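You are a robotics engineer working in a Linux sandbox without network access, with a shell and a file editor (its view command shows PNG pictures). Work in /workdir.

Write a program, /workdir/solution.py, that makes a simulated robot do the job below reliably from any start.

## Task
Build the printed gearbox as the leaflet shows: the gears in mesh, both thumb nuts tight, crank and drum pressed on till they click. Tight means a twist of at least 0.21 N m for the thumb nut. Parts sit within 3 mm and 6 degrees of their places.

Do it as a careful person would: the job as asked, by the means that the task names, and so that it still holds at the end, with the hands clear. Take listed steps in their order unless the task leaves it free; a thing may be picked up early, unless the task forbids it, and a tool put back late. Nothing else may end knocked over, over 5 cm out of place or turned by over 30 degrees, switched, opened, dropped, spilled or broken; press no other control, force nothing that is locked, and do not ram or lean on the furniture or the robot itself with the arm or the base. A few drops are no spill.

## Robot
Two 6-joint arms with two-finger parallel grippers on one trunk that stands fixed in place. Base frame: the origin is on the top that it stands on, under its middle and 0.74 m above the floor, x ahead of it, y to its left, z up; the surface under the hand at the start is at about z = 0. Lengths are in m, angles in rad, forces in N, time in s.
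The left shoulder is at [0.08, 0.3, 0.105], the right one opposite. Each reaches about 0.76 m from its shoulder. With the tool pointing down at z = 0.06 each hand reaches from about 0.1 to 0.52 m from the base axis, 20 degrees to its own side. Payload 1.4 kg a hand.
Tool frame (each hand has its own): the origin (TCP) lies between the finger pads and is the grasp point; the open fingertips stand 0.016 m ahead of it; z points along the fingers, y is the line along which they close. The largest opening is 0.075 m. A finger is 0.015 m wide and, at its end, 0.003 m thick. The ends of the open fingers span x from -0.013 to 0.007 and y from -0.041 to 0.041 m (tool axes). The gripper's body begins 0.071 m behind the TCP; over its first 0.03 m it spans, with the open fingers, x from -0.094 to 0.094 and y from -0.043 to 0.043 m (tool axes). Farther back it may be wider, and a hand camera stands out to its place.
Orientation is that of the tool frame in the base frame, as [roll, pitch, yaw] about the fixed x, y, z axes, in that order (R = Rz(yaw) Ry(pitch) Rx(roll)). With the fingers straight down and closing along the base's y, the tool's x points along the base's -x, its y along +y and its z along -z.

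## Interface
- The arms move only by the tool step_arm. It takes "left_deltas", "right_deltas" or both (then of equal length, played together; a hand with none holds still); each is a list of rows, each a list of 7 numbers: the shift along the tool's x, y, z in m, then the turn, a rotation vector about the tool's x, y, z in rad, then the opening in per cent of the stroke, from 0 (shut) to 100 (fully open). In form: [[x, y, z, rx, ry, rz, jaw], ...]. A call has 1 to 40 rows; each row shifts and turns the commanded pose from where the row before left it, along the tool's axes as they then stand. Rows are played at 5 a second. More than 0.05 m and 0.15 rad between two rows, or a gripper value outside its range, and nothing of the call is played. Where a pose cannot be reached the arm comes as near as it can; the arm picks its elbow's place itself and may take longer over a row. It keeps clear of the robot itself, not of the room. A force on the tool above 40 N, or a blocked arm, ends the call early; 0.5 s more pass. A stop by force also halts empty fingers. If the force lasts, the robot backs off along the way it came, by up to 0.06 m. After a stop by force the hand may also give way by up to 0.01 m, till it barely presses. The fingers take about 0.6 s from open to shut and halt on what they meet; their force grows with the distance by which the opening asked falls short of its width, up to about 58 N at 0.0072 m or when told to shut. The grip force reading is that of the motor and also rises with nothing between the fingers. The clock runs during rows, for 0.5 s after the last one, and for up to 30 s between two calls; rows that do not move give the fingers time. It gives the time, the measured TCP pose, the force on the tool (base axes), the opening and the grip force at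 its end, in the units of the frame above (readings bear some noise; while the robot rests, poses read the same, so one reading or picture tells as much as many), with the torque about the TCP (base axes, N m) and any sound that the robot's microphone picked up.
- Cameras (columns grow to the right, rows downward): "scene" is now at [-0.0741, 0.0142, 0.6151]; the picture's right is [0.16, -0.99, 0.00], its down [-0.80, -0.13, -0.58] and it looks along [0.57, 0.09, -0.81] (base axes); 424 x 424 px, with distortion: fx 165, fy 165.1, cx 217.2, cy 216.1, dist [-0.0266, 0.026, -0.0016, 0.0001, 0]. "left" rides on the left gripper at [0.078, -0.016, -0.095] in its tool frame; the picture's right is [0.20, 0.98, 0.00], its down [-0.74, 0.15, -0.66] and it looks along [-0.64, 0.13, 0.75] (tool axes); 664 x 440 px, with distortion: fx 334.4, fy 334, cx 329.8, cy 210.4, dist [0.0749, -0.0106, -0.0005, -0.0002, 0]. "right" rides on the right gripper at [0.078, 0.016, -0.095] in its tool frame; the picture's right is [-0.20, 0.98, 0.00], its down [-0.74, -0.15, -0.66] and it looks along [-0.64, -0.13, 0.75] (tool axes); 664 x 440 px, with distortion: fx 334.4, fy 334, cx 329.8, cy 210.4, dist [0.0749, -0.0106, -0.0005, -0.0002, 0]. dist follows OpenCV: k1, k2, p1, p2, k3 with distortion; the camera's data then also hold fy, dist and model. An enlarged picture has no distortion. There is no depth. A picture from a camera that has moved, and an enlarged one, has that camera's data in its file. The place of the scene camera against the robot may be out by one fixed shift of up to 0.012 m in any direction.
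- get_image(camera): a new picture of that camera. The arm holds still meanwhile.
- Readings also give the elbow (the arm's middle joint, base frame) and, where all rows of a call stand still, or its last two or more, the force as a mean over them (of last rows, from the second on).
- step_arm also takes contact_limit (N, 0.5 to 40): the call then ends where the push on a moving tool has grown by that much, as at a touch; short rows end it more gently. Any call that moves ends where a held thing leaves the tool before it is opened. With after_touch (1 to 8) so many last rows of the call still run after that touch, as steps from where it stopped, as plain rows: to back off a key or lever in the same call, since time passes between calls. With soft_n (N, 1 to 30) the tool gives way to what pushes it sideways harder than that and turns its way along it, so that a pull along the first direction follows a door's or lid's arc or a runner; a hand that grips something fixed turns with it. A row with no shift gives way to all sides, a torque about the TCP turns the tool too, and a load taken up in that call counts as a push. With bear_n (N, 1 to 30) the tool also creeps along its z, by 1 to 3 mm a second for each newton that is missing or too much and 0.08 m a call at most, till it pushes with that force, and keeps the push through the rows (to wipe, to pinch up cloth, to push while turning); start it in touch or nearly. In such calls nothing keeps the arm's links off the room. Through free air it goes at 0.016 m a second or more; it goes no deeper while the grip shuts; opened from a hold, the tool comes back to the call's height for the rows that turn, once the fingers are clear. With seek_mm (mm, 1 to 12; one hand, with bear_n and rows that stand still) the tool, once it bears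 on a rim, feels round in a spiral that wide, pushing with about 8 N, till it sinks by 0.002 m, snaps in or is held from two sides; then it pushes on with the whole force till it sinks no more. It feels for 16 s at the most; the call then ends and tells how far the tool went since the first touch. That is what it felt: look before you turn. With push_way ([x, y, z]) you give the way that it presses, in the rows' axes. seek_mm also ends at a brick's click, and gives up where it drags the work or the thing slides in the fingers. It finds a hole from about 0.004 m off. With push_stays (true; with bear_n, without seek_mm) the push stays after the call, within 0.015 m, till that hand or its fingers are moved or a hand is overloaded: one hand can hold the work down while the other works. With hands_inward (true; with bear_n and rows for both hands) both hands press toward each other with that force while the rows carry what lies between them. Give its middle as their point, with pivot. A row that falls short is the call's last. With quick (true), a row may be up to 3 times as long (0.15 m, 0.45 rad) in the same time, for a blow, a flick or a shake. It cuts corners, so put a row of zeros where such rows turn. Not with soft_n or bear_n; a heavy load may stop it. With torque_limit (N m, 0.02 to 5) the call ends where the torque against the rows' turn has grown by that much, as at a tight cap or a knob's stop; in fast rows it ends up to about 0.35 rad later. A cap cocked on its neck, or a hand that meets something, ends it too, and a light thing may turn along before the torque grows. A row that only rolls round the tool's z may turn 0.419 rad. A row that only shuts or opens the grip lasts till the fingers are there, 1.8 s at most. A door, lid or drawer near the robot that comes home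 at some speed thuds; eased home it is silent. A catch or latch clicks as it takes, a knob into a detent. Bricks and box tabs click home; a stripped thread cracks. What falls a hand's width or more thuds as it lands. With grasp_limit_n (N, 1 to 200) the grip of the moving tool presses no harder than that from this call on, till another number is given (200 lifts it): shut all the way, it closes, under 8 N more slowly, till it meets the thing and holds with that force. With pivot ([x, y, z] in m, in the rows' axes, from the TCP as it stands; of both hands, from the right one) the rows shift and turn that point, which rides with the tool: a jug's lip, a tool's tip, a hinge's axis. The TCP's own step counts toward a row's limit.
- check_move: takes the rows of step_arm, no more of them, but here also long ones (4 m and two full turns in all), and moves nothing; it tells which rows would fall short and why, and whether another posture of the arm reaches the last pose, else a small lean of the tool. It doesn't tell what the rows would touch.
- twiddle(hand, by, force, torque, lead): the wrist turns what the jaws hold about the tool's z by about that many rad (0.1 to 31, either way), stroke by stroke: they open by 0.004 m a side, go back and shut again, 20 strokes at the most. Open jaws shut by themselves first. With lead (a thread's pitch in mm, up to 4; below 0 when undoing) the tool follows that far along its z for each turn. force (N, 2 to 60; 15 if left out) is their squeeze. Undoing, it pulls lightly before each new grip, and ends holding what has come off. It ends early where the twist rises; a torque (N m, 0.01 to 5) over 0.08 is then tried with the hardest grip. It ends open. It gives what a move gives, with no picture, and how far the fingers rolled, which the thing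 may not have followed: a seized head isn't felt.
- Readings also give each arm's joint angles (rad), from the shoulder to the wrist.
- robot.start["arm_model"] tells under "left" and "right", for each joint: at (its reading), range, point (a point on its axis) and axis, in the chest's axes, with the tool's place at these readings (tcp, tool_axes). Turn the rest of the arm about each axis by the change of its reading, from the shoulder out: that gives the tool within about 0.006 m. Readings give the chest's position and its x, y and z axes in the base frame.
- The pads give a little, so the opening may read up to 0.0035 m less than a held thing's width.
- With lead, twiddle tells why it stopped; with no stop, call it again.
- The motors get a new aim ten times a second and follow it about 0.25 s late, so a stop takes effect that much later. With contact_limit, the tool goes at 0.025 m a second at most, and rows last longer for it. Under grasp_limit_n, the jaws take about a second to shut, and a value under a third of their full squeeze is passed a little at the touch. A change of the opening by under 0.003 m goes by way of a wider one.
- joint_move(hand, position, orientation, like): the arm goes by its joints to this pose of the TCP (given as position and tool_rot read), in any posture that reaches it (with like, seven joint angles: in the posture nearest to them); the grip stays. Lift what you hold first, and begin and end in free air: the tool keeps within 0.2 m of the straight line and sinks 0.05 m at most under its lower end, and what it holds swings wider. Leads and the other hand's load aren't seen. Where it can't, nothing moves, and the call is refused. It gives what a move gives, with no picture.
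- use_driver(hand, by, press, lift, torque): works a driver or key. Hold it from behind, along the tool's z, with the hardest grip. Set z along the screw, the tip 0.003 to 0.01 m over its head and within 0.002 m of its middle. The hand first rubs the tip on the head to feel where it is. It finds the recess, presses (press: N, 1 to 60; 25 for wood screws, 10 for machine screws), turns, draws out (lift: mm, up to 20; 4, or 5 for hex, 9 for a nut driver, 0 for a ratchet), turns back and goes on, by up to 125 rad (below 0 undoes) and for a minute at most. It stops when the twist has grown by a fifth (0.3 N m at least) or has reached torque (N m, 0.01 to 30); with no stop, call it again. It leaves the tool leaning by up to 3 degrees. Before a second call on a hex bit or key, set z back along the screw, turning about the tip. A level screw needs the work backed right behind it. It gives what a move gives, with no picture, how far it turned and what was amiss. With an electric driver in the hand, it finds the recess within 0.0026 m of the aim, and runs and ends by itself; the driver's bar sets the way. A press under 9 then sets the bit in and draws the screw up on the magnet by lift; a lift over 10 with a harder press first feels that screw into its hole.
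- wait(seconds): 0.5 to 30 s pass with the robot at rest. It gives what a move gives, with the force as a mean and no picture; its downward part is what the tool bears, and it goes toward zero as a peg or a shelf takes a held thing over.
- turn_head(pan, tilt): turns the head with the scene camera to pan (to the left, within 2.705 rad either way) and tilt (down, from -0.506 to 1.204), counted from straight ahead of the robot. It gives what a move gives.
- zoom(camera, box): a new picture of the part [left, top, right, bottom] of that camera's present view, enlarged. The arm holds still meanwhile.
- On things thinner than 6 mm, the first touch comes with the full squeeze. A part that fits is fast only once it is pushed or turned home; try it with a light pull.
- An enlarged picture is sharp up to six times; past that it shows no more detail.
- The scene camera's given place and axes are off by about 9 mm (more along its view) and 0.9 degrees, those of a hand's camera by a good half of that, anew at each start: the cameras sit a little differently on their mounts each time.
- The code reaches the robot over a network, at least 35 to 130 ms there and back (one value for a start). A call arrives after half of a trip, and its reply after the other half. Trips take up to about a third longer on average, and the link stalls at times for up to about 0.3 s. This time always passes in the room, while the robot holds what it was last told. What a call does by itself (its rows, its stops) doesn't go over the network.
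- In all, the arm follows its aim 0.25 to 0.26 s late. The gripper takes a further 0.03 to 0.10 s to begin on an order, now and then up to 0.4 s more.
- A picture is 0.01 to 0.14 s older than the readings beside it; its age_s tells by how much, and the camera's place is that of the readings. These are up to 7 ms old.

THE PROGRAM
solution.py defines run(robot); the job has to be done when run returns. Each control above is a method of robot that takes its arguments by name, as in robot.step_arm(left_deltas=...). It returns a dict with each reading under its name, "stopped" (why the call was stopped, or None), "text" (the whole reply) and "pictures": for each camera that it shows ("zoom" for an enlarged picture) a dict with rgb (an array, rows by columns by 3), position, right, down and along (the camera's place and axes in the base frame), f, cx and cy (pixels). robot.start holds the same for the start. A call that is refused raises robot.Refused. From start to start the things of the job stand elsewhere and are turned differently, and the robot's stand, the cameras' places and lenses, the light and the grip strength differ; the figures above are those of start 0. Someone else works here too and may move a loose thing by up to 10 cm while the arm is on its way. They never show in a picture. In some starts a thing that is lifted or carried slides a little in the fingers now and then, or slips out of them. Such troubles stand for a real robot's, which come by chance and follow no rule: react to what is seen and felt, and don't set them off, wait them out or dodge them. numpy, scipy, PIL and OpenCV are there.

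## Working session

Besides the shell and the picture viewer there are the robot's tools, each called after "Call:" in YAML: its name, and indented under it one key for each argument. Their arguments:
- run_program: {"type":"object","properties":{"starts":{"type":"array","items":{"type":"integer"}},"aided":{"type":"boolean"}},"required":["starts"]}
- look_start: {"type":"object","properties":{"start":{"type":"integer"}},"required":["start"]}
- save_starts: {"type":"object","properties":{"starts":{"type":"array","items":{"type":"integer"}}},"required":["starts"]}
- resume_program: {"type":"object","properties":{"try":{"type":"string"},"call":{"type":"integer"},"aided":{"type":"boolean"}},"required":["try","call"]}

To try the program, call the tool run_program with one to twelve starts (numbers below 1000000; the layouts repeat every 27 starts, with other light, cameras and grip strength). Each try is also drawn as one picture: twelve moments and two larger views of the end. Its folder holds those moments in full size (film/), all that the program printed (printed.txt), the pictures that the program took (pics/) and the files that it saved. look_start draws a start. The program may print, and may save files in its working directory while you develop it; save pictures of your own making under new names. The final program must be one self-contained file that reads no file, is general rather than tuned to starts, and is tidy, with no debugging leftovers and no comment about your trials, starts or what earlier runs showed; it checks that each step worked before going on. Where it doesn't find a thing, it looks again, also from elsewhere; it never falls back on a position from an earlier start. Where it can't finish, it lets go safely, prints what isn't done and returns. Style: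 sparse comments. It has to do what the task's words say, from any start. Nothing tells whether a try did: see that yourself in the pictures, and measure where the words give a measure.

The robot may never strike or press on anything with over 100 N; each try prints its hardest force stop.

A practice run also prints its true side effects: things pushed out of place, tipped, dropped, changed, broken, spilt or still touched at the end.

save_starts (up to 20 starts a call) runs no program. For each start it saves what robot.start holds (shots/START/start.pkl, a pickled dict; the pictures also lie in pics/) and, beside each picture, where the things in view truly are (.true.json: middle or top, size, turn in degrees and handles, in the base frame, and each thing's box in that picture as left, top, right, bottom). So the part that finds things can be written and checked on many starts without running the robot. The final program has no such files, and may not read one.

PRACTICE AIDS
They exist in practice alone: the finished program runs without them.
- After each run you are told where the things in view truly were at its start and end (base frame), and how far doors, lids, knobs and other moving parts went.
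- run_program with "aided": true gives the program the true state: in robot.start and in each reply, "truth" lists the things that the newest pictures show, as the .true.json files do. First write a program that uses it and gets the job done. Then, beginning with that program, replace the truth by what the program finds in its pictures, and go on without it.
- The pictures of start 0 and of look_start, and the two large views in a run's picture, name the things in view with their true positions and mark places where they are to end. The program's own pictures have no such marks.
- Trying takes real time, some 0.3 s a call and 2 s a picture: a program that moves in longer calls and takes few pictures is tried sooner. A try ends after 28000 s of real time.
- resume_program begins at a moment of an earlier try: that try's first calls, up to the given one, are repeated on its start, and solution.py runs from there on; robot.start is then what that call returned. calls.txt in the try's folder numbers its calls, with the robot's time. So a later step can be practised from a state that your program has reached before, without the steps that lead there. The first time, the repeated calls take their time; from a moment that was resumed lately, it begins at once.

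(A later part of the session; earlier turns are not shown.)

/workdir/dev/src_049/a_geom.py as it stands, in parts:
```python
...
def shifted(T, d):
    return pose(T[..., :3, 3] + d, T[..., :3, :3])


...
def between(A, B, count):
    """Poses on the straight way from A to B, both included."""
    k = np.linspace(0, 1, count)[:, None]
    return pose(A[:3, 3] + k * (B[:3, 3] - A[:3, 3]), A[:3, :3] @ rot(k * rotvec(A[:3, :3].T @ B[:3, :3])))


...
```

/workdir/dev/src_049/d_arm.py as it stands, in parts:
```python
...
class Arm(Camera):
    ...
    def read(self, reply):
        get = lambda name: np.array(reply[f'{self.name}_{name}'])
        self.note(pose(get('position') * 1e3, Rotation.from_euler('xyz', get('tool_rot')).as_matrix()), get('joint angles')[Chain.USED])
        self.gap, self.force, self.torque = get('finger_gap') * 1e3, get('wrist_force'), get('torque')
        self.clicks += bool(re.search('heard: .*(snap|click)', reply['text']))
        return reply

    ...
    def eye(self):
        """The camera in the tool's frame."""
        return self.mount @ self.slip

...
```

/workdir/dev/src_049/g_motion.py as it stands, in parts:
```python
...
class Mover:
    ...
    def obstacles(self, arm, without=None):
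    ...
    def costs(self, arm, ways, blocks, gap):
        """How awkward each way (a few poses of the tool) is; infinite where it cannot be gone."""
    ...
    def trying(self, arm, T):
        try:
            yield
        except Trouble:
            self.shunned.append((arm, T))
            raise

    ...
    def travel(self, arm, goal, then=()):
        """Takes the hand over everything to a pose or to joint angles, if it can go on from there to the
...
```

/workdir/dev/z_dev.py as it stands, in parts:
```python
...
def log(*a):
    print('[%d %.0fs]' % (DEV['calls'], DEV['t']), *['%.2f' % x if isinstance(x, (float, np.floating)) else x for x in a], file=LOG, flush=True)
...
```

Call:
run_program:
  starts: [147,149,150,154,155,156,157,158,159,160,161,162]

```text
start 147: the program ran to its end; ended at 995 s after 547 calls; force stops 0; side effects: none; picture: runs/050_start147/film.png
truly, at the start (base frame, m): gearbox base middle [0.227, 0.069, 0.033], turned 166.0 degrees; pillar middle [0.227, -0.204, 0.017], turned -35.0 degrees; pillar middle [0.189, -0.186, 0.017], turned 172.0 degrees; pillar middle [0.387, -0.217, 0.017], turned 0.0 degrees; pillar middle [0.261, -0.079, 0.017], turned -87.0 degrees; short spacer middle [0.491, 0.084, 0.006], turned 179.0 degrees; long spacer middle [0.179, -0.115, 0.011], turned 155.0 degrees; double gear middle [0.307, 0.223, 0.011], turned -75.0 degrees; double gear middle [0.383, 0.335, 0.011], turned -89.0 degrees; input pinion middle [0.26, 0.385, 0.028], turned -89.0 degrees; output gear middle [0.392, 0.214, 0.017], turned 106.0 degrees; gearbox cover middle [0.42, 0.027, 0.004], turned -85.0 degrees; thumb nut middle [0.289, -0.154, 0.007], turned 150.0 degrees; thumb nut middle [0.307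, -0.055, 0.007], turned 140.0 degrees; crank middle [0.168, 0.217, 0.015], turned 127.0 degrees; winding drum middle [0.486, 0.272, 0.009], turned -25.0 degrees
truly, at the end (base frame, m): gearbox base middle [0.227, 0.069, 0.033], turned 166.0 degrees; pillar middle [0.129, 0.111, 0.029], turned 52.0 degrees; pillar middle [0.121, 0.077, 0.029], turned 170.0 degrees; pillar middle [0.325, 0.027, 0.029], turned 73.0 degrees; short spacer middle [0.209, 0.074, 0.018], turned -145.0 degrees; double gear middle [0.245, 0.065, 0.023], turned -92.0 degrees; double gear middle [0.208, 0.074, 0.034], turned -101.0 degrees; input pinion middle [0.282, 0.055, 0.04], turned 180.0 degrees; output gear middle [0.172, 0.083, 0.051], turned 66.0 degrees; gearbox cover middle [0.228, 0.07, 0.05], turned -14.0 degrees; thumb nut middle [0.121, 0.078, 0.061], turned 148.0 degrees; thumb nut middle [0.333, 0.06, 0.061], turned 100.0 degrees; crank middle [0.27, 0.058, 0.073], turned 168.0 degrees; winding drum middle [0.172, 0.083, 0.067], turned 19.0 degrees; new hot end middle [0.305, -0.33, 0.007], turned -90.0 degrees; burnt hot end middle [0.435, -0.365, 0.007], turned -90.0 degrees
The thumb nut is tight at 0.51 N m.
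The thumb nut is tight at 0.62 N m.
The crank has clicked.
The winding drum has clicked.
The gearbox is built.

start 149: the program ran to its end; ended at 1168 s after 690 calls; force stops 0; side effects: none; picture: runs/050_start149/film.png
truly, at the start (base frame, m): gearbox base middle [0.312, -0.032, 0.033], turned 82.0 degrees; pillar middle [0.23, -0.247, 0.017], turned -95.0 degrees; pillar middle [0.48, -0.239, 0.017], turned -13.0 degrees; pillar middle [0.375, -0.286, 0.017], turned -163.0 degrees; pillar middle [0.509, 0.034, 0.017], turned -132.0 degrees; short spacer middle [0.506, -0.082, 0.006], turned 155.0 degrees; long spacer middle [0.219, 0.082, 0.011], turned -172.0 degrees; double gear middle [0.132, -0.129, 0.011], turned 161.0 degrees; double gear middle [0.428, 0.377, 0.011], turned -105.0 degrees; output gear middle [0.36, 0.174, 0.017], turned 102.0 degrees; gearbox cover middle [0.441, 0.078, 0.004], turned -90.0 degrees; thumb nut middle [0.209, -0.146, 0.007], turned -85.0 degrees; thumb nut middle [0.354, -0.222, 0.007], turned 17.0 degrees; crank middle [0.354, 0.347, 0.015], turned -36.0 degrees; winding drum middle [0.186, 0.141, 0.009], turned -171.0 degrees; burnt hot end middle [0.435, -0.365, 0.007], turned -90.0 degrees
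truly, at the end (base frame, m): gearbox base middle [0.313, -0.033, 0.033], turned 82.0 degrees; pillar middle [0.282, -0.134, 0.029], turned 55.0 degrees; pillar middle [0.311, 0.074, 0.029], turned 178.0 degrees; double gear middle [0.311, -0.052, 0.023], turned -170.0 degrees; double gear middle [0.316, -0.014, 0.034], turned -170.0 degrees; input pinion middle [0.305, -0.089, 0.04], turned 82.0 degrees; output gear middle [0.321, 0.024, 0.051], turned 28.0 degrees; gearbox cover middle [0.314, -0.033, 0.05], turned -98.0 degrees; thumb nut middle [0.31, 0.074, 0.061], turned 16.0 degrees; thumb nut middle [0.315, -0.139, 0.061], turned 63.0 degrees; crank middle [0.307, -0.077, 0.073], turned 81.0 degrees; winding drum middle [0.321, 0.024, 0.067], turned -124.0 degrees; new hot end middle [0.305, -0.33, 0.007], turned -90.0 degrees; print head stand middle [0.315, -0.475, 0.026], turned -90.0 degrees; burnt hot end middle [0.435, -0.365, 0.007], turned -90.0 degrees; cooling fan middle [0.445, -0.45, 0.005], turned -90.0 degrees
The thumb nut is tight at 0.58 N m.
The thumb nut is tight at 0.47 N m.
The crank has clicked.
The winding drum has clicked.
The gearbox is built.

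start 150: the program ran to its end; ended at 1062 s after 634 calls; force stops 0; side effects: none; picture: runs/050_start150/film.png
truly, at the start (base frame, m): gearbox base middle [0.208, 0.066, 0.033], turned 176.0 degrees; pillar middle [0.397, -0.029, 0.017], turned 53.0 degrees; pillar middle [0.38, 0.042, 0.017], turned 33.0 degrees; pillar middle [0.304, -0.107, 0.017], turned 127.0 degrees; pillar middle [0.239, -0.137, 0.017], turned -58.0 degrees; short spacer middle [0.391, -0.225, 0.006], turned 50.0 degrees; long spacer middle [0.386, 0.13, 0.011], turned -122.0 degrees; double gear middle [0.24, 0.253, 0.011], turned -78.0 degrees; double gear middle [0.392, 0.293, 0.011], turned -118.0 degrees; input pinion middle [0.319, 0.197, 0.028], turned -65.0 degrees; output gear middle [0.487, 0.263, 0.017], turned 55.0 degrees; gearbox cover middle [0.473, 0.061, 0.004], turned -87.0 degrees; thumb nut middle [0.216, -0.048, 0.007], turned -94.0 degrees; thumb nut middle [0.541, -0.133, 0.007], turned 89.0 degrees; crank middle [0.275, 0.321, 0.015], turned -23.0 degrees; winding drum middle [0.39, 0.213, 0.009], turned -21.0 degrees
truly, at the end (base frame, m): gearbox base middle [0.208, 0.066, 0.033], turned 176.0 degrees; pillar middle [0.105, 0.091, 0.029], turned 159.0 degrees; pillar middle [0.102, 0.057, 0.029], turned -78.0 degrees; long spacer middle [0.152, 0.071, 0.023], turned 166.0 degrees; double gear middle [0.227, 0.065, 0.023], turned -105.0 degrees; input pinion middle [0.265, 0.062, 0.04], turned 161.0 degrees; output gear middle [0.152, 0.071, 0.051], turned 123.0 degrees; gearbox cover middle [0.209, 0.067, 0.05], turned -4.0 degrees; thumb nut middle [0.314, 0.075, 0.061], turned -125.0 degrees; thumb nut middle [0.102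, 0.057, 0.061], turned 109.0 degrees; crank middle [0.253, 0.063, 0.073], turned 175.0 degrees; winding drum middle [0.152, 0.071, 0.067], turned -82.0 degrees; new hot end middle [0.305, -0.28, 0.007], turned -90.0 degrees; print head stand middle [0.315, -0.425, 0.026], turned -90.0 degrees; burnt hot end middle [0.435, -0.315, 0.007], turned -90.0 degrees; cooling fan middle [0.445, -0.4, 0.005], turned -90.0 degrees
Setback: the thumb nut slipped out of the fingers.
The thumb nut is tight at 0.48 N m.
The thumb nut is tight at 0.59 N m.
The crank has clicked.
The winding drum has clicked.
The gearbox is built.

start 154: the program ran to its end; ended at 1121 s after 683 calls; force stops 0; side effects: none; picture: runs/050_start154/film.png
truly, at the start (base frame, m): gearbox base middle [0.327, 0.226, 0.033], turned -94.0 degrees; pillar middle [0.105, 0.021, 0.017], turned 159.0 degrees; pillar middle [0.484, 0.057, 0.017], turned -116.0 degrees; pillar middle [0.229, 0.103, 0.017], turned 93.0 degrees; pillar middle [0.263, -0.062, 0.017], turned -24.0 degrees; short spacer middle [0.063, 0.081, 0.006], turned -35.0 degrees; long spacer middle [0.504, 0.15, 0.011], turned -99.0 degrees; double gear middle [0.113, 0.489, 0.011], turned -177.0 degrees; double gear middle [0.195, 0.227, 0.011], turned 144.0 degrees; input pinion middle [0.4, 0.392, 0.028], turned 67.0 degrees; output gear middle [0.305, 0.435, 0.017], turned -32.0 degrees; gearbox cover middle [0.447, 0.216, 0.004], turned -90.0 degrees; thumb nut middle [0.537, 0.042, 0.007], turned -160.0 degrees; thumb nut middle [0.317, -0.003, 0.007], turned -132.0 degrees; crank middle [0.471, 0.597, 0.015], turned 35.0 degrees; winding drum middle [0.372, 0.557, 0.009], turned -126.0 degrees
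truly, at the end (base frame, m): gearbox base middle [0.327, 0.226, 0.033], turned -94.0 degrees; pillar middle [0.337, 0.12, 0.029], turned -56.0 degrees; pillar middle [0.303, 0.123, 0.029], turned 122.0 degrees; pillar middle [0.317, 0.331, 0.029], turned 13.0 degrees; long spacer middle [0.323, 0.169, 0.023], turned -28.0 degrees; double gear middle [0.326, 0.207, 0.034], turned -109.0 degrees; double gear middle [0.328, 0.245, 0.023], turned 8.0 degrees; input pinion middle [0.331, 0.283, 0.04], turned -12.0 degrees; output gear middle [0.323, 0.169, 0.051], turned -14.0 degrees; gearbox cover middle [0.327, 0.225, 0.05], turned -94.0 degrees; thumb nut middle [0.337, 0.12, 0.061], turned -115.0 degrees; thumb nut middle [0.318, 0.332, 0.061], turned -128.0 degrees; crank middle [0.33, 0.271, 0.073], turned -96.0 degrees; winding drum middle [0.323, 0.169, 0.067], turned -76.0 degrees; print head stand middle [0.315, -0.275, 0.026], turned -90.0 degrees; clamp nut middle [0.445, -0.32, 0.007], turned -90.0 degrees
Setback: the pillar slipped out of the fingers.
The thumb nut is tight at 0.71 N m.
The thumb nut is tight at 0.51 N m.
The crank has clicked.
The winding drum has clicked.
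The gearbox is built.

start 155: the program ran to its end; ended at 1049 s after 623 calls; force stops 0; side effects: none; picture: runs/050_start155/film.png
truly, at the start (base frame, m): gearbox base middle [0.323, 0.22, 0.033], turned -83.0 degrees; pillar middle [0.411, 0.044, 0.017], turned 177.0 degrees; pillar middle [0.222, 0.232, 0.017], turned -12.0 degrees; pillar middle [0.235, 0.189, 0.017], turned 71.0 degrees; pillar middle [0.382, -0.024, 0.017], turned 46.0 degrees; short spacer middle [0.568, 0.135, 0.006], turned -116.0 degrees; short spacer middle [0.117, 0.073, 0.006], turned 65.0 degrees; long spacer middle [0.494, 0.209, 0.011], turned 11.0 degrees; double gear middle [0.202, 0.083, 0.011], turned -62.0 degrees; input pinion middle [0.375, 0.413, 0.028], turned 121.0 degrees; output gear middle [0.415, 0.513, 0.017], turned 120.0 degrees; gearbox cover middle [0.431, 0.216, 0.004], turned -90.0 degrees; thumb nut middle [0.496, 0.274, 0.007], turned 134.0 degrees; thumb nut middle [0.087, -0.027, 0.007], turned 37.0 degrees; winding drum middle [0.189, 0.305, 0.009], turned 81.0 degrees; clamp nut middle [0.445, -0.32, 0.007], turned -90.0 degrees
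truly, at the end (base frame, m): gearbox base middle [0.323, 0.219, 0.033], turned -83.0 degrees; pillar middle [0.292, 0.321, 0.029], turned 156.0 degrees; pillar middle [0.32, 0.113, 0.029], turned 101.0 degrees; short spacer middle [0.321, 0.239, 0.04], turned -35.0 degrees; long spacer middle [0.33, 0.163, 0.023], turned -69.0 degrees; double gear middle [0.325, 0.201, 0.034], turned -65.0 degrees; double gear middle [0.321, 0.239, 0.023], turned 133.0 degrees; input pinion middle [0.316, 0.276, 0.04], turned 24.0 degrees; output gear middle [0.33, 0.163, 0.051], turned 124.0 degrees; gearbox cover middle [0.322, 0.219, 0.05], turned -83.0 degrees; thumb nut middle [0.353, 0.117, 0.061], turned -102.0 degrees; thumb nut middle [0.293, 0.322, 0.061], turned 50.0 degrees; crank middle [0.317, 0.264, 0.073], turned -83.0 degrees; winding drum middle [0.33, 0.163, 0.067], turned 179.0 degrees; print head stand middle [0.315, -0.275, 0.026], turned -90.0 degrees; clamp nut middle [0.445, -0.32, 0.007], turned -90.0 degrees
The thumb nut is tight at 0.57 N m.
The thumb nut is tight at 0.56 N m.
The crank has clicked.
The winding drum has clicked.
The gearbox is built.

start 156: the program ran to its end; ended at 1058 s after 626 calls; force stops 0; side effects: none; picture: runs/050_start156/film.png
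truly, at the start (base frame, m): gearbox base middle [0.268, 0.056, 0.033], turned -91.0 degrees; pillar middle [0.169, -0.045, 0.017], turned -115.0 degrees; pillar middle [0.266, -0.206, 0.017], turned 67.0 degrees; pillar middle [0.556, -0.131, 0.017], turned 33.0 degrees; pillar middle [0.49, -0.099, 0.017], turned 23.0 degrees; short spacer middle [0.172, 0.088, 0.006], turned 122.0 degrees; long spacer middle [0.21, -0.209, 0.011], turned -66.0 degrees; double gear middle [0.286, 0.31, 0.011], turned -107.0 degrees; double gear middle [0.127, 0.176, 0.011], turned 118.0 degrees; input pinion middle [0.244, 0.237, 0.028], turned -55.0 degrees; output gear middle [0.2, 0.326, 0.017], turned -69.0 degrees; gearbox cover middle [0.39, 0.137, 0.004], turned -84.0 degrees; thumb nut middle [0.195, -0.257, 0.007], turned 48.0 degrees; thumb nut middle [0.149, 0.02, 0.007], turned 136.0 degrees; crank middle [0.315, 0.382, 0.015], turned -14.0 degrees; winding drum middle [0.36, 0.302, 0.009], turned -9.0 degrees
truly, at the end (base frame, m): gearbox base middle [0.268, 0.056, 0.033], turned -91.0 degrees; pillar middle [0.253, 0.162, 0.029], turned -104.0 degrees; pillar middle [0.25, -0.048, 0.029], turned -92.0 degrees; double gear middle [0.269, 0.076, 0.023], turned 167.0 degrees; double gear middle [0.268, 0.037, 0.034], turned 68.0 degrees; input pinion middle [0.269, 0.114, 0.04], turned -103.0 degrees; output gear middle [0.267, -0.001, 0.051], turned -26.0 degrees; gearbox cover middle [0.268, 0.056, 0.05], turned -91.0 degrees; thumb nut middle [0.283, -0.049, 0.061], turned 113.0 degrees; thumb nut middle [0.253, 0.162, 0.061], turned 167.0 degrees; crank middle [0.269, 0.101, 0.073], turned -91.0 degrees; winding drum middle [0.267, -0.001, 0.067], turned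 8.0 degrees; new hot end middle [0.255, -0.33, 0.007], turned -90.0 degrees; burnt hot end middle [0.385, -0.365, 0.007], turned -90.0 degrees; print head stand middle [0.265, -0.475, 0.026], turned -90.0 degrees; cooling fan middle [0.395, -0.45, 0.005], turned -90.0 degrees
The thumb nut is tight at 0.46 N m.
The thumb nut is tight at 0.47 N m.
The crank has clicked.
The winding drum has clicked.
The gearbox is built.

start 157: the program ran to its end; ended at 977 s after 559 calls; force stops 0; side effects: none; picture: runs/050_start157/film.png
truly, at the start (base frame, m): gearbox base middle [0.277, 0.009, 0.033], turned -90.0 degrees; pillar middle [0.451, -0.034, 0.017], turned 46.0 degrees; pillar middle [0.374, -0.263, 0.017], turned -149.0 degrees; pillar middle [0.354, -0.196, 0.017], turned 175.0 degrees; pillar middle [0.201, 0.108, 0.017], turned 153.0 degrees; long spacer middle [0.289, -0.274, 0.011], turned -51.0 degrees; double gear middle [0.114, 0.084, 0.011], turned -135.0 degrees; double gear middle [0.244, 0.342, 0.011], turned -42.0 degrees; input pinion middle [0.214, 0.264, 0.028], turned -38.0 degrees; output gear middle [0.378, 0.272, 0.017], turned -13.0 degrees; gearbox cover middle [0.374, 0.032, 0.004], turned -86.0 degrees; thumb nut middle [0.183, -0.018, 0.007], turned 103.0 degrees; thumb nut middle [0.065, -0.076, 0.007], turned -180.0 degrees; crank middle [0.237, 0.21, 0.015], turned 166.0 degrees; winding drum middle [0.339, 0.362, 0.009], turned -53.0 degrees; burnt hot end middle [0.385, -0.365, 0.007], turned -90.0 degrees
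truly, at the end (base frame, m): gearbox base middle [0.277, 0.009, 0.033], turned -90.0 degrees; pillar middle [0.26, -0.096, 0.029], turned -127.0 degrees; pillar middle [0.259, 0.114, 0.029], turned 75.0 degrees; double gear middle [0.277, 0.028, 0.023], turned -168.0 degrees; double gear middle [0.277, -0.009, 0.034], turned -141.0 degrees; input pinion middle [0.277, 0.066, 0.04], turned -5.0 degrees; output gear middle [0.277, -0.048, 0.051], turned 80.0 degrees; gearbox cover middle [0.277, 0.009, 0.05], turned -90.0 degrees; thumb nut middle [0.294, -0.096, 0.061], turned -18.0 degrees; thumb nut middle [0.259, 0.114, 0.061], turned -152.0 degrees; crank middle [0.277, 0.054, 0.073], turned -89.0 degrees; winding drum middle [0.277, -0.048, 0.067], turned 24.0 degrees; new hot end middle [0.255, -0.33, 0.007], turned -90.0 degrees; burnt hot end middle [0.385, -0.365, 0.007], turned -90.0 degrees; print head stand middle [0.265, -0.475, 0.026], turned -90.0 degrees; cooling fan middle [0.395, -0.45, 0.005], turned -90.0 degrees
The thumb nut is tight at 0.49 N m.
The thumb nut is tight at 0.49 N m.
The crank has clicked.
The winding drum has clicked.
The gearbox is built.

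start 158: the program ran to its end; ended at 1005 s after 592 calls; force stops 0; side effects: none; picture: runs/050_start158/film.png
truly, at the start (base frame, m): gearbox base middle [0.306, 0.003, 0.033], turned -81.0 degrees; pillar middle [0.366, -0.18, 0.017], turned -159.0 degrees; pillar middle [0.318, -0.201, 0.017], turned 99.0 degrees; pillar middle [0.494, 0.033, 0.017], turned -145.0 degrees; pillar middle [0.172, -0.185, 0.017], turned -130.0 degrees; short spacer middle [0.309, -0.251, 0.006], turned -159.0 degrees; short spacer middle [0.199, -0.023, 0.006], turned 178.0 degrees; long spacer middle [0.272, -0.157, 0.011], turned 150.0 degrees; double gear middle [0.232, 0.198, 0.011], turned 2.0 degrees; double gear middle [0.25, 0.306, 0.011], turned -10.0 degrees; input pinion middle [0.519, -0.095, 0.028], turned 152.0 degrees; output gear middle [0.425, 0.188, 0.017], turned -29.0 degrees; gearbox cover middle [0.422, 0.016, 0.004], turned -87.0 degrees; thumb nut middle [0.133, -0.005, 0.007], turned 82.0 degrees; thumb nut middle [0.39, -0.242, 0.007], turned 60.0 degrees; crank middle [0.379, 0.282, 0.015], turned -62.0 degrees
truly, at the end (base frame, m): gearbox base middle [0.306, 0.004, 0.033], turned -81.0 degrees; pillar middle [0.305, -0.103, 0.029], turned -98.0 degrees; pillar middle [0.273, 0.105, 0.029], turned -122.0 degrees; double gear middle [0.309, -0.015, 0.034], turned -66.0 degrees; double gear middle [0.303, 0.022, 0.023], turned -111.0 degrees; input pinion middle [0.297, 0.06, 0.04], turned 122.0 degrees; output gear middle [0.315, -0.053, 0.051], turned -53.0 degrees; gearbox cover middle [0.306, 0.003, 0.05], turned -81.0 degrees; thumb nut middle [0.273, 0.105, 0.061], turned 106.0 degrees; thumb nut middle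 [0.339, -0.098, 0.061], turned 85.0 degrees; crank middle [0.299, 0.048, 0.073], turned -81.0 degrees; winding drum middle [0.315, -0.053, 0.067], turned -61.0 degrees; new hot end middle [0.305, -0.33, 0.007], turned -90.0 degrees; burnt hot end middle [0.435, -0.365, 0.007], turned -90.0 degrees; print head stand middle [0.315, -0.475, 0.026], turned -90.0 degrees; cooling fan middle [0.445, -0.45, 0.005], turned -90.0 degrees
The thumb nut is tight at 0.49 N m.
The thumb nut is tight at 0.58 N m.
The crank has clicked.
The winding drum has clicked.
The gearbox is built.

start 159: the program ran to its end; ended at 1265 s after 767 calls; force stops 0; side effects: none; picture: runs/050_start159/film.png
truly, at the start (base frame, m): gearbox base middle [0.332, -0.018, 0.033], turned -86.0 degrees; pillar middle [0.394, -0.188, 0.017], turned 161.0 degrees; pillar middle [0.421, 0.208, 0.017], turned 44.0 degrees; pillar middle [0.586, -0.093, 0.017], turned -158.0 degrees; pillar middle [0.325, -0.241, 0.017], turned -44.0 degrees; short spacer middle [0.447, -0.253, 0.006], turned 103.0 degrees; long spacer middle [0.237, 0.033, 0.011], turned -81.0 degrees; double gear middle [0.284, 0.198, 0.011], turned -111.0 degrees; double gear middle [0.364, 0.32, 0.011], turned -36.0 degrees; input pinion middle [0.486, 0.248, 0.028], turned 5.0 degrees; output gear middle [0.111, 0.125, 0.017], turned 120.0 degrees; gearbox cover middle [0.43, 0.035, 0.004], turned -90.0 degrees; thumb nut middle [0.234, 0.116, 0.007], turned -158.0 degrees; thumb nut middle [0.391, -0.271, 0.007], turned 60.0 degrees; crank middle [0.278, 0.337, 0.015], turned 72.0 degrees; winding drum middle [0.366, 0.403, 0.009], turned -141.0 degrees
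truly, at the end (base frame, m): gearbox base middle [0.332, -0.018, 0.033], turned -86.0 degrees; pillar middle [0.322, -0.124, 0.029], turned -125.0 degrees; pillar middle [0.308, 0.086, 0.029], turned -9.0 degrees; double gear middle [0.331, 0.001, 0.023], turned 172.0 degrees; double gear middle [0.333, -0.037, 0.034], turned -107.0 degrees; input pinion middle [0.328, 0.039, 0.04], turned -26.0 degrees; output gear middle [0.336, -0.075, 0.051], turned 87.0 degrees; gearbox cover middle [0.332, -0.019, 0.05], turned -86.0 degrees; thumb nut middle [0.308, 0.086, 0.061], turned -116.0 degrees; thumb nut middle [0.356, -0.122, 0.061], turned 92.0 degrees; crank middle [0.329, 0.027, 0.073], turned -86.0 degrees; winding drum middle [0.336, -0.075, 0.067], turned 82.0 degrees; new hot end middle [0.305, -0.33, 0.007], turned -90.0 degrees; burnt hot end middle [0.435, -0.365, 0.007], turned -90.0 degrees; print head stand middle [0.315, -0.475, 0.026], turned -90.0 degrees; cooling fan middle [0.445, -0.45, 0.005], turned -90.0 degrees
Setback: the fingers missed the cover.
Setback: the base is not where it was.
Setback: the base is not where it was.
The thumb nut is tight at 0.53 N m.
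The thumb nut is tight at 0.48 N m.
The crank has clicked.
The winding drum has clicked.
The gearbox is built.

start 160: the program ran to its end; ended at 1073 s after 630 calls; force stops 0; side effects: none; picture: runs/050_start160/film.png
truly, at the start (base frame, m): gearbox base middle [0.32, 0.08, 0.033], turned -87.0 degrees; pillar middle [0.084, -0.12, 0.017], turned -18.0 degrees; pillar middle [0.377, -0.107, 0.017], turned 125.0 degrees; pillar middle [0.474, -0.206, 0.017], turned -28.0 degrees; pillar middle [0.288, -0.233, 0.017], turned 98.0 degrees; short spacer middle [0.107, -0.187, 0.006], turned 102.0 degrees; short spacer middle [0.329, -0.151, 0.006], turned -19.0 degrees; long spacer middle [0.174, -0.143, 0.011], turned 34.0 degrees; double gear middle [0.372, 0.323, 0.011], turned 78.0 degrees; double gear middle [0.1, 0.155, 0.011], turned 145.0 degrees; input pinion middle [0.443, -0.113, 0.028], turned -61.0 degrees; output gear middle [0.196, -0.046, 0.017], turned -172.0 degrees; gearbox cover middle [0.425, 0.05, 0.004], turned -89.0 degrees; thumb nut middle [0.588, -0.095, 0.007], turned -87.0 degrees; thumb nut middle [0.273, -0.142, 0.007], turned -160.0 degrees; crank middle [0.264, 0.349, 0.015], turned 61.0 degrees
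truly, at the end (base frame, m): gearbox base middle [0.32, 0.08, 0.033], turned -86.0 degrees; pillar middle [0.296, 0.184, 0.029], turned -50.0 degrees; pillar middle [0.31, -0.027, 0.029], turned 169.0 degrees; double gear middle [0.319, 0.099, 0.023], turned -20.0 degrees; double gear middle [0.321, 0.061, 0.034], turned 115.0 degrees; input pinion middle [0.316, 0.137, 0.04], turned -38.0 degrees; output gear middle [0.324, 0.023, 0.051], turned -168.0 degrees; gearbox cover middle [0.32, 0.08, 0.05], turned -86.0 degrees; thumb nut middle [0.344, -0.024, 0.061], turned 104.0 degrees; thumb nut middle [0.296, 0.183, 0.061], turned -166.0 degrees; crank middle [0.317, 0.125, 0.073], turned -86.0 degrees; winding drum middle [0.324, 0.023, 0.067], turned -95.0 degrees; new hot end middle [0.305, -0.33, 0.007], turned -90.0 degrees; burnt hot end middle [0.435, -0.365, 0.007], turned -90.0 degrees; print head stand middle [0.315, -0.475, 0.026], turned -90.0 degrees
Setback: the base is not where it was.
The thumb nut is tight at 0.58 N m.
The thumb nut is tight at 0.46 N m.
The crank has clicked.
The winding drum has clicked.
The gearbox is built.

start 161: the program ran to its end; ended at 972 s after 565 calls; force stops 0; side effects: none; picture: runs/050_start161/film.png
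truly, at the start (base frame, m): gearbox base middle [0.298, 0.065, 0.033], turned -89.0 degrees; pillar middle [0.209, 0.142, 0.017], turned 60.0 degrees; pillar middle [0.497, -0.17, 0.017], turned 32.0 degrees; pillar middle [0.233, -0.091, 0.017], turned 165.0 degrees; pillar middle [0.277, -0.155, 0.017], turned 153.0 degrees; short spacer middle [0.072, -0.084, 0.006], turned 156.0 degrees; long spacer middle [0.538, -0.103, 0.011], turned -8.0 degrees; double gear middle [0.18, 0.287, 0.011], turned 21.0 degrees; double gear middle [0.315, 0.351, 0.011], turned -64.0 degrees; input pinion middle [0.497, 0.103, 0.028], turned -7.0 degrees; output gear middle [0.423, 0.191, 0.017], turned 54.0 degrees; gearbox cover middle [0.408, 0.012, 0.004], turned -85.0 degrees; thumb nut middle [0.296, -0.11, 0.007], turned 2.0 degrees; thumb nut middle [0.484, -0.043, 0.007], turned -138.0 degrees; crank middle [0.459, 0.298, 0.015], turned -72.0 degrees; winding drum middle [0.334, 0.266, 0.009], turned 85.0 degrees
truly, at the end (base frame, m): gearbox base middle [0.298, 0.065, 0.033], turned -89.0 degrees; pillar middle [0.279, 0.17, 0.029], turned -161.0 degrees; pillar middle [0.282, -0.04, 0.029], turned 162.0 degrees; double gear middle [0.298, 0.046, 0.034], turned -102.0 degrees; double gear middle [0.298, 0.084, 0.023], turned -131.0 degrees; input pinion middle [0.296, 0.122, 0.04], turned -41.0 degrees; output gear middle [0.299, 0.008, 0.051], turned 63.0 degrees; gearbox cover middle [0.297, 0.065, 0.05], turned -89.0 degrees; thumb nut middle [0.279, 0.17, 0.061], turned 11.0 degrees; thumb nut middle [0.316, -0.04, 0.061], turned -108.0 degrees; crank middle [0.297, 0.11, 0.073], turned -89.0 degrees; winding drum middle [0.299, 0.008, 0.067], turned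 76.0 degrees; new hot end middle [0.305, -0.33, 0.007], turned -90.0 degrees; print head stand middle [0.315, -0.475, 0.026], turned -90.0 degrees; burnt hot end middle [0.435, -0.365, 0.007], turned -90.0 degrees
The thumb nut is tight at 0.52 N m.
The thumb nut is tight at 0.47 N m.
The crank has clicked.
The winding drum has clicked.
The gearbox is built.

start 162: the program ran to its end; ended at 1118 s after 631 calls; force stops 0; side effects: none; picture: runs/050_start162/film.png
truly, at the start (base frame, m): gearbox base middle [0.308, 0.067, 0.033], turned -85.0 degrees; pillar middle [0.174, -0.022, 0.017], turned 95.0 degrees; pillar middle [0.492, -0.255, 0.017], turned 125.0 degrees; pillar middle [0.276, -0.111, 0.017], turned -2.0 degrees; pillar middle [0.343, -0.207, 0.017], turned 146.0 degrees; short spacer middle [0.208, -0.254, 0.006], turned 43.0 degrees; short spacer middle [0.287, -0.231, 0.006], turned 118.0 degrees; long spacer middle [0.387, -0.148, 0.011], turned 50.0 degrees; double gear middle [0.205, 0.237, 0.011], turned -8.0 degrees; double gear middle [0.098, 0.067, 0.011], turned 64.0 degrees; output gear middle [0.227, 0.329, 0.017], turned -158.0 degrees; gearbox cover middle [0.43, 0.08, 0.004], turned 81.0 degrees; thumb nut middle [0.568, -0.228, 0.007], turned 61.0 degrees; thumb nut middle [0.523, -0.107, 0.007], turned -130.0 degrees; crank middle [0.281, 0.263, 0.015], turned 4.0 degrees; winding drum middle [0.414, 0.249, 0.009], turned 68.0 degrees
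truly, at the end (base frame, m): gearbox base middle [0.308, 0.067, 0.033], turned -85.0 degrees; pillar middle [0.282, 0.171, 0.029], turned 104.0 degrees; pillar middle [0.301, -0.039, 0.029], turned -127.0 degrees; double gear middle [0.31, 0.049, 0.034], turned -103.0 degrees; double gear middle [0.306, 0.086, 0.023], turned 23.0 degrees; input pinion middle [0.303, 0.124, 0.04], turned -85.0 degrees; output gear middle [0.313, 0.011, 0.051], turned -112.0 degrees; gearbox cover middle [0.308, 0.067, 0.05], turned 95.0 degrees; thumb nut middle [0.282, 0.17, 0.061], turned 90.0 degrees; thumb nut middle [0.335, -0.036, 0.061], turned -142.0 degrees; crank middle [0.304, 0.112, 0.073], turned -84.0 degrees; winding drum middle [0.313, 0.011, 0.067], turned 146.0 degrees; new hot end middle [0.305, -0.33, 0.007], turned -90.0 degrees; print head stand middle [0.315, -0.475, 0.026], turned -90.0 degrees; burnt hot end middle [0.435, -0.365, 0.007], turned -90.0 degrees
The thumb nut is tight at 0.49 N m.
The thumb nut is tight at 0.50 N m.
The crank has clicked.
The winding drum has clicked.
The gearbox is built.
```

```bash
cd /workdir; cp -r src dev/src_050; for s in 159 160; do grep -n "TROUBLE Trouble" -B6 runs/050_start$s/log.txt | cut -c1-200; echo; done; grep -h -A1 "held cover" runs/050*/log.txt | grep " base " | cut -c1-150
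```

```text
252-[403 547s]   travel left stops 2 lack 0.00
253-[405 552s]   sight cover score 0.80 share 1.00 moved [ 0.6  0.3 -0.2] (426.2 30.8 -0.2 yaw 89.5 lean 0.7) no truth
254-[407 554s]   sight cover score 0.80 share 0.99 moved [-2.3  1.1 -0.7] (423.8 31.9 -0.9 yaw 89.5 lean 0.5) no truth
255-[409 556s]   sight cover score 0.82 share 1.00 moved [ 0.2 -0.1  1.6] (424.1 31.8 0.9 yaw 89.6 lean 0.6) no truth
256-[414 562s]   grasp miss [-1.9  1.  -1.3]
257-[415 564s]   gap 0.00 of 56
258:[417 566s] TROUBLE Trouble('the fingers missed the cover') 
--
267-[434 589s]   grasp miss [-0.  -0.3 -0.5]
268-[435 590s]   gap 55.00 of 56
269-[437 592s]   travel right stops 2 lack 0.00
270-[439 594s]   held cover share 0.92 n 126 support 0.49 moved [-0.2  0.  -0.   1.2 -0.2 -0.1] lean 0.16 no truth
271-[440 594s]   base right sigma [0.4 0.4 0.5 2.  1.8 1.6] share 0.97 support 0.41 n 36 miss [ 0.   0.1 -0.2 -0.9 -0.4  0.4]
272-[440 594s]   base right sigma [ 0.4  0.4  4.8 16.  16.   1.6] share 0.94 support 0.35 n 39 miss [ 0.   0.  -0.3 -0.9 -0.3  0.4]
273:[440 594s] TROUBLE Trouble('the base is not where it was') 
--
275-[443 596s]   travel right stops 2 lack 0.00
276-[454 601s] base from afar (326.2 -21.6 0.0 yaw -86.7 lean 0.0) no truth
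277-[455 601s]   travel right stops 2 lack 0.00
278-[457 610s]   held cover share 0.97 n 128 support 0.56 moved [-0.1 -0.  -0.   0.  -0.  -0. ] lean 0.47 no truth
279-[458 610s]   base right sigma [0.4 0.4 0.7 2.4 2.4 1.6] share 0.97 support 0.43 n 39 miss [ 0.  -0.  -0.1 -0.7  0.3  0.4]
280-[458 610s]   base right sigma [ 0.4  0.4  4.8 16.1 16.1  1.6] share 0.97 support 0.37 n 38 miss [ 0.   0.  -0.1 -0.8  0.4  0.3]
281:[458 610s] TROUBLE Trouble('the base is not where it was') 

71-[93 134s]   grasp miss [ 1.  -0.1 -0.9]
72-[94 135s]   gap 14.60 of 16
73-[96 137s]   travel right stops 3 lack 0.00
74-[99 148s]   held input pinion share 0.70 n 76 support 0.53 moved [ 0.5  0.2 -0.3 -0.  -0.1  0.5] lean 0.53 no truth
75-[100 148s]   base right sigma [0.7 0.7 0.5 2.6 2.9 2.1] share 0.83 support 0.20 n 349 miss [-0.2  0.8  0.3 -4.   1.3  1.8]
76-[100 148s]   base right sigma [ 0.7  0.7  4.8 16.1 16.1  2.1] share 0.79 support 0.20 n 337 miss [-0.3  0.6  0.4 -4.2  1.4  1.9]
77:[100 148s] TROUBLE Trouble('the base is not where it was') 

[319 456s]   base left sigma [0.4 0.4 0.5 2.  1.9 1.4] share 0.99 support 0.54 n 121 miss [ 0.1 -0.1  0.1 -1.  -0.7 -0.1]
[378 514s]   base left sigma [0.4 0.4 0.5 1.9 1.8 1.4] share 0.76 support 0.52 n 71 miss [-0.2  0.3  0.1 -1.3 -1.4  1.2]
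[317 436s]   base left sigma [0.4 0.4 0.5 2.  1.9 1.5] share 1.00 support 0.52 n 99 miss [-0.1 -0.2 -0.  -0.5 -0.8 -0.1]
[427 576s]   base left sigma [0.5 0.4 0.5 2.  1.8 1.4] share 1.00 support 0.50 n 61 miss [ 0.1 -0.1  0.1 -0.   0.3  0.2]
[366 477s]   base left sigma [0.4 0.4 0.5 2.  1.8 1.4] share 1.00 support 0.50 n 60 miss [-0.  -0.2  0.2  0.4 -0.2 -0.2]
[350 471s]   base left sigma [0.4 0.4 0.5 2.  1.8 1.3] share 1.00 support 0.50 n 61 miss [ 0.  -0.2  0.2  0.8  0.5  0.4]
[326 432s]   base left sigma [0.4 0.4 0.5 2.  1.8 1.4] share 1.00 support 0.50 n 61 miss [-0.1 -0.1  0.2  1.1 -0.1  0.1]
[352 465s]   base left sigma [0.4 0.4 0.5 2.  1.8 1.4] share 0.96 support 0.50 n 64 miss [ 0.1 -0.2  0.2  1.3  0.4  1. ]
[440 594s]   base right sigma [0.4 0.4 0.5 2.  1.8 1.6] share 0.97 support 0.41 n 36 miss [ 0.   0.1 -0.2 -0.9 -0.4  0.4]
[458 610s]   base right sigma [0.4 0.4 0.7 2.4 2.4 1.6] share 0.97 support 0.43 n 39 miss [ 0.  -0.  -0.1 -0.7  0.3  0.4]
[496 656s]   base left sigma [0.4 0.4 0.8 2.4 2.4 1.4] share 0.98 support 0.50 n 63 miss [-0.1 -0.2  0.   1.3 -0.9  0.2]
[374 506s]   base left sigma [0.4 0.4 0.5 2.  1.8 1.5] share 1.00 support 0.50 n 57 miss [-0.  -0.3  0.2 -0.4  0.2 -0.1]
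[331 438s]   base left sigma [0.4 0.4 0.5 2.  1.9 1.4] share 0.98 support 0.50 n 57 miss [ 0.1 -0.2  0.2  1.1  0.   0.9]
[383 533s]   base left sigma [0.4 0.4 0.5 2.  1.8 1.3] share 1.00 support 0.50 n 64 miss [-0.1 -0.2  0.2  1.4  0.2  0.6]
```

```bash
cd /workdir; sed -n 258,268p runs/050_start159/log.txt | cut -c1-170; python3 - <<'E'
import cv2,numpy as np,glob
fs=['050_start159/snap/440_base.jpg','050_start160/snap/374_base.jpg','050_start147/snap/319_base.jpg','050_start160/snap/100_base.jpg']
ims=[cv2.imread('runs/'+f) for f in fs]
import re
for r in ('049_start142','049_start152'):
    L=open(f'runs/{r}/log.txt').read().split('\n'); i=[k for k,l in enumerate(L) if 'held cover' in l and ' base ' in L[k+1]][0]; print(L[i+1][:150])
    ims.append(cv2.imread(f'runs/{r}/snap/%s_base.jpg'%L[i+1].split()[0][1:]))
cv2.imwrite('pics/a.png',cv2.resize(np.vstack([np.hstack(ims[:3]),np.hstack(ims[3:])]),None,fx=.8,fy=.8,interpolation=cv2.INTER_AREA))
E
```

```text
[417 566s] TROUBLE Trouble('the fingers missed the cover') 
[417 566s] STEP cover posts right cost 1.86 tilt 16.00 (56, 1.5, 0) (424.1 31.8 0.7 yaw 89.6 lean 0.0)  
[418 566s]   travel left stops 2 lack 0.00
[420 572s]   travel right stops 2 lack 0.00
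[422 576s]   sight cover score 0.75 share 1.00 moved [ 1.8 -0.6 -0.5] (425.9 31.2 0.2 yaw 89.9 lean 0.1) no truth
[423 576s]   travel right stops 2 lack 0.00
[425 578s]   sight cover score 0.80 share 1.00 moved [1.5 0.7 1.9] (427.3 31.9 2.1 yaw 89.5 lean 0.9) no truth
[427 580s]   sight cover score 0.79 share 1.00 moved [-2.3 -1.7 -1.8] (424.9 30.1 0.0 yaw 89.4 lean 0.2) no truth
[429 582s]   sight cover score 0.82 share 1.00 moved [-0.3  0.4  1.4] (424.5 30.5 1.4 yaw 89.5 lean 0.4) no truth
[434 589s]   grasp miss [-0.  -0.3 -0.5]
[435 590s]   gap 55.00 of 56
[329 430s]   base left sigma [0.4 0.4 0.5 2.  1.9 1.5] share 1.00 support 0.50 n 69 miss [ 0.1 -0.4  0.2  3.   0.1  2.1]
[462 589s]   base left sigma [0.4 0.4 0.5 1.9 1.8 1.3] share 1.00 support 0.50 n 78 miss [ 0.  -0.2 -0.1 -0.2 -1.2 -0. ]
```

View /workdir/pics/a.png

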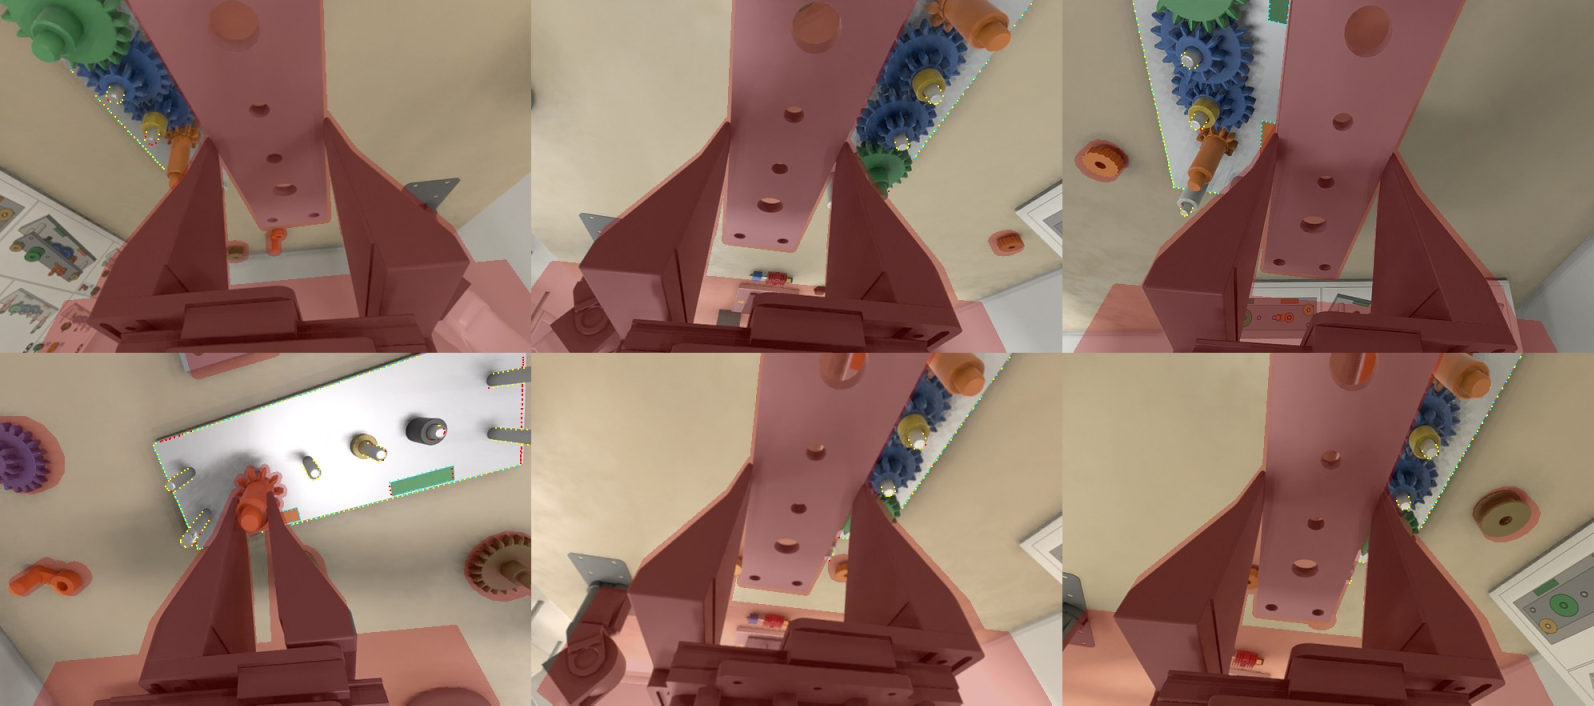

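```bash
cd /workdir/dev; cat > e6.py <<'E'
from ed import *
between('src/j_build.py', "            sides = np.array([[shifted(way[2]", "        with self.trying(arm, way[0]):\n            self.travel(arm, lookout",
"""            # It hides the base, which shows best when it lies on the camera's side.
            sides = shifted(way[2], np.outer((-75, -55, 65), way[2, :3, 1] * np.sign(arm.eye[1, 3])))
            lookout = sides[(self.costs(arm, sides[:, None], self.obstacles(arm), None) + (0, .5, 2.5)).argmin()]
""")
E
python3 e6.py; grep -n "def shifted" -A4 ../src/a_geom.py; cd ..; python3 build.py
```

```text
49:def shifted(T, d):
50-    return pose(T[..., :3, 3] + d, T[..., :3, :3])
51-
52-
53-def spun(T, centre, angle):
2356 lines
```

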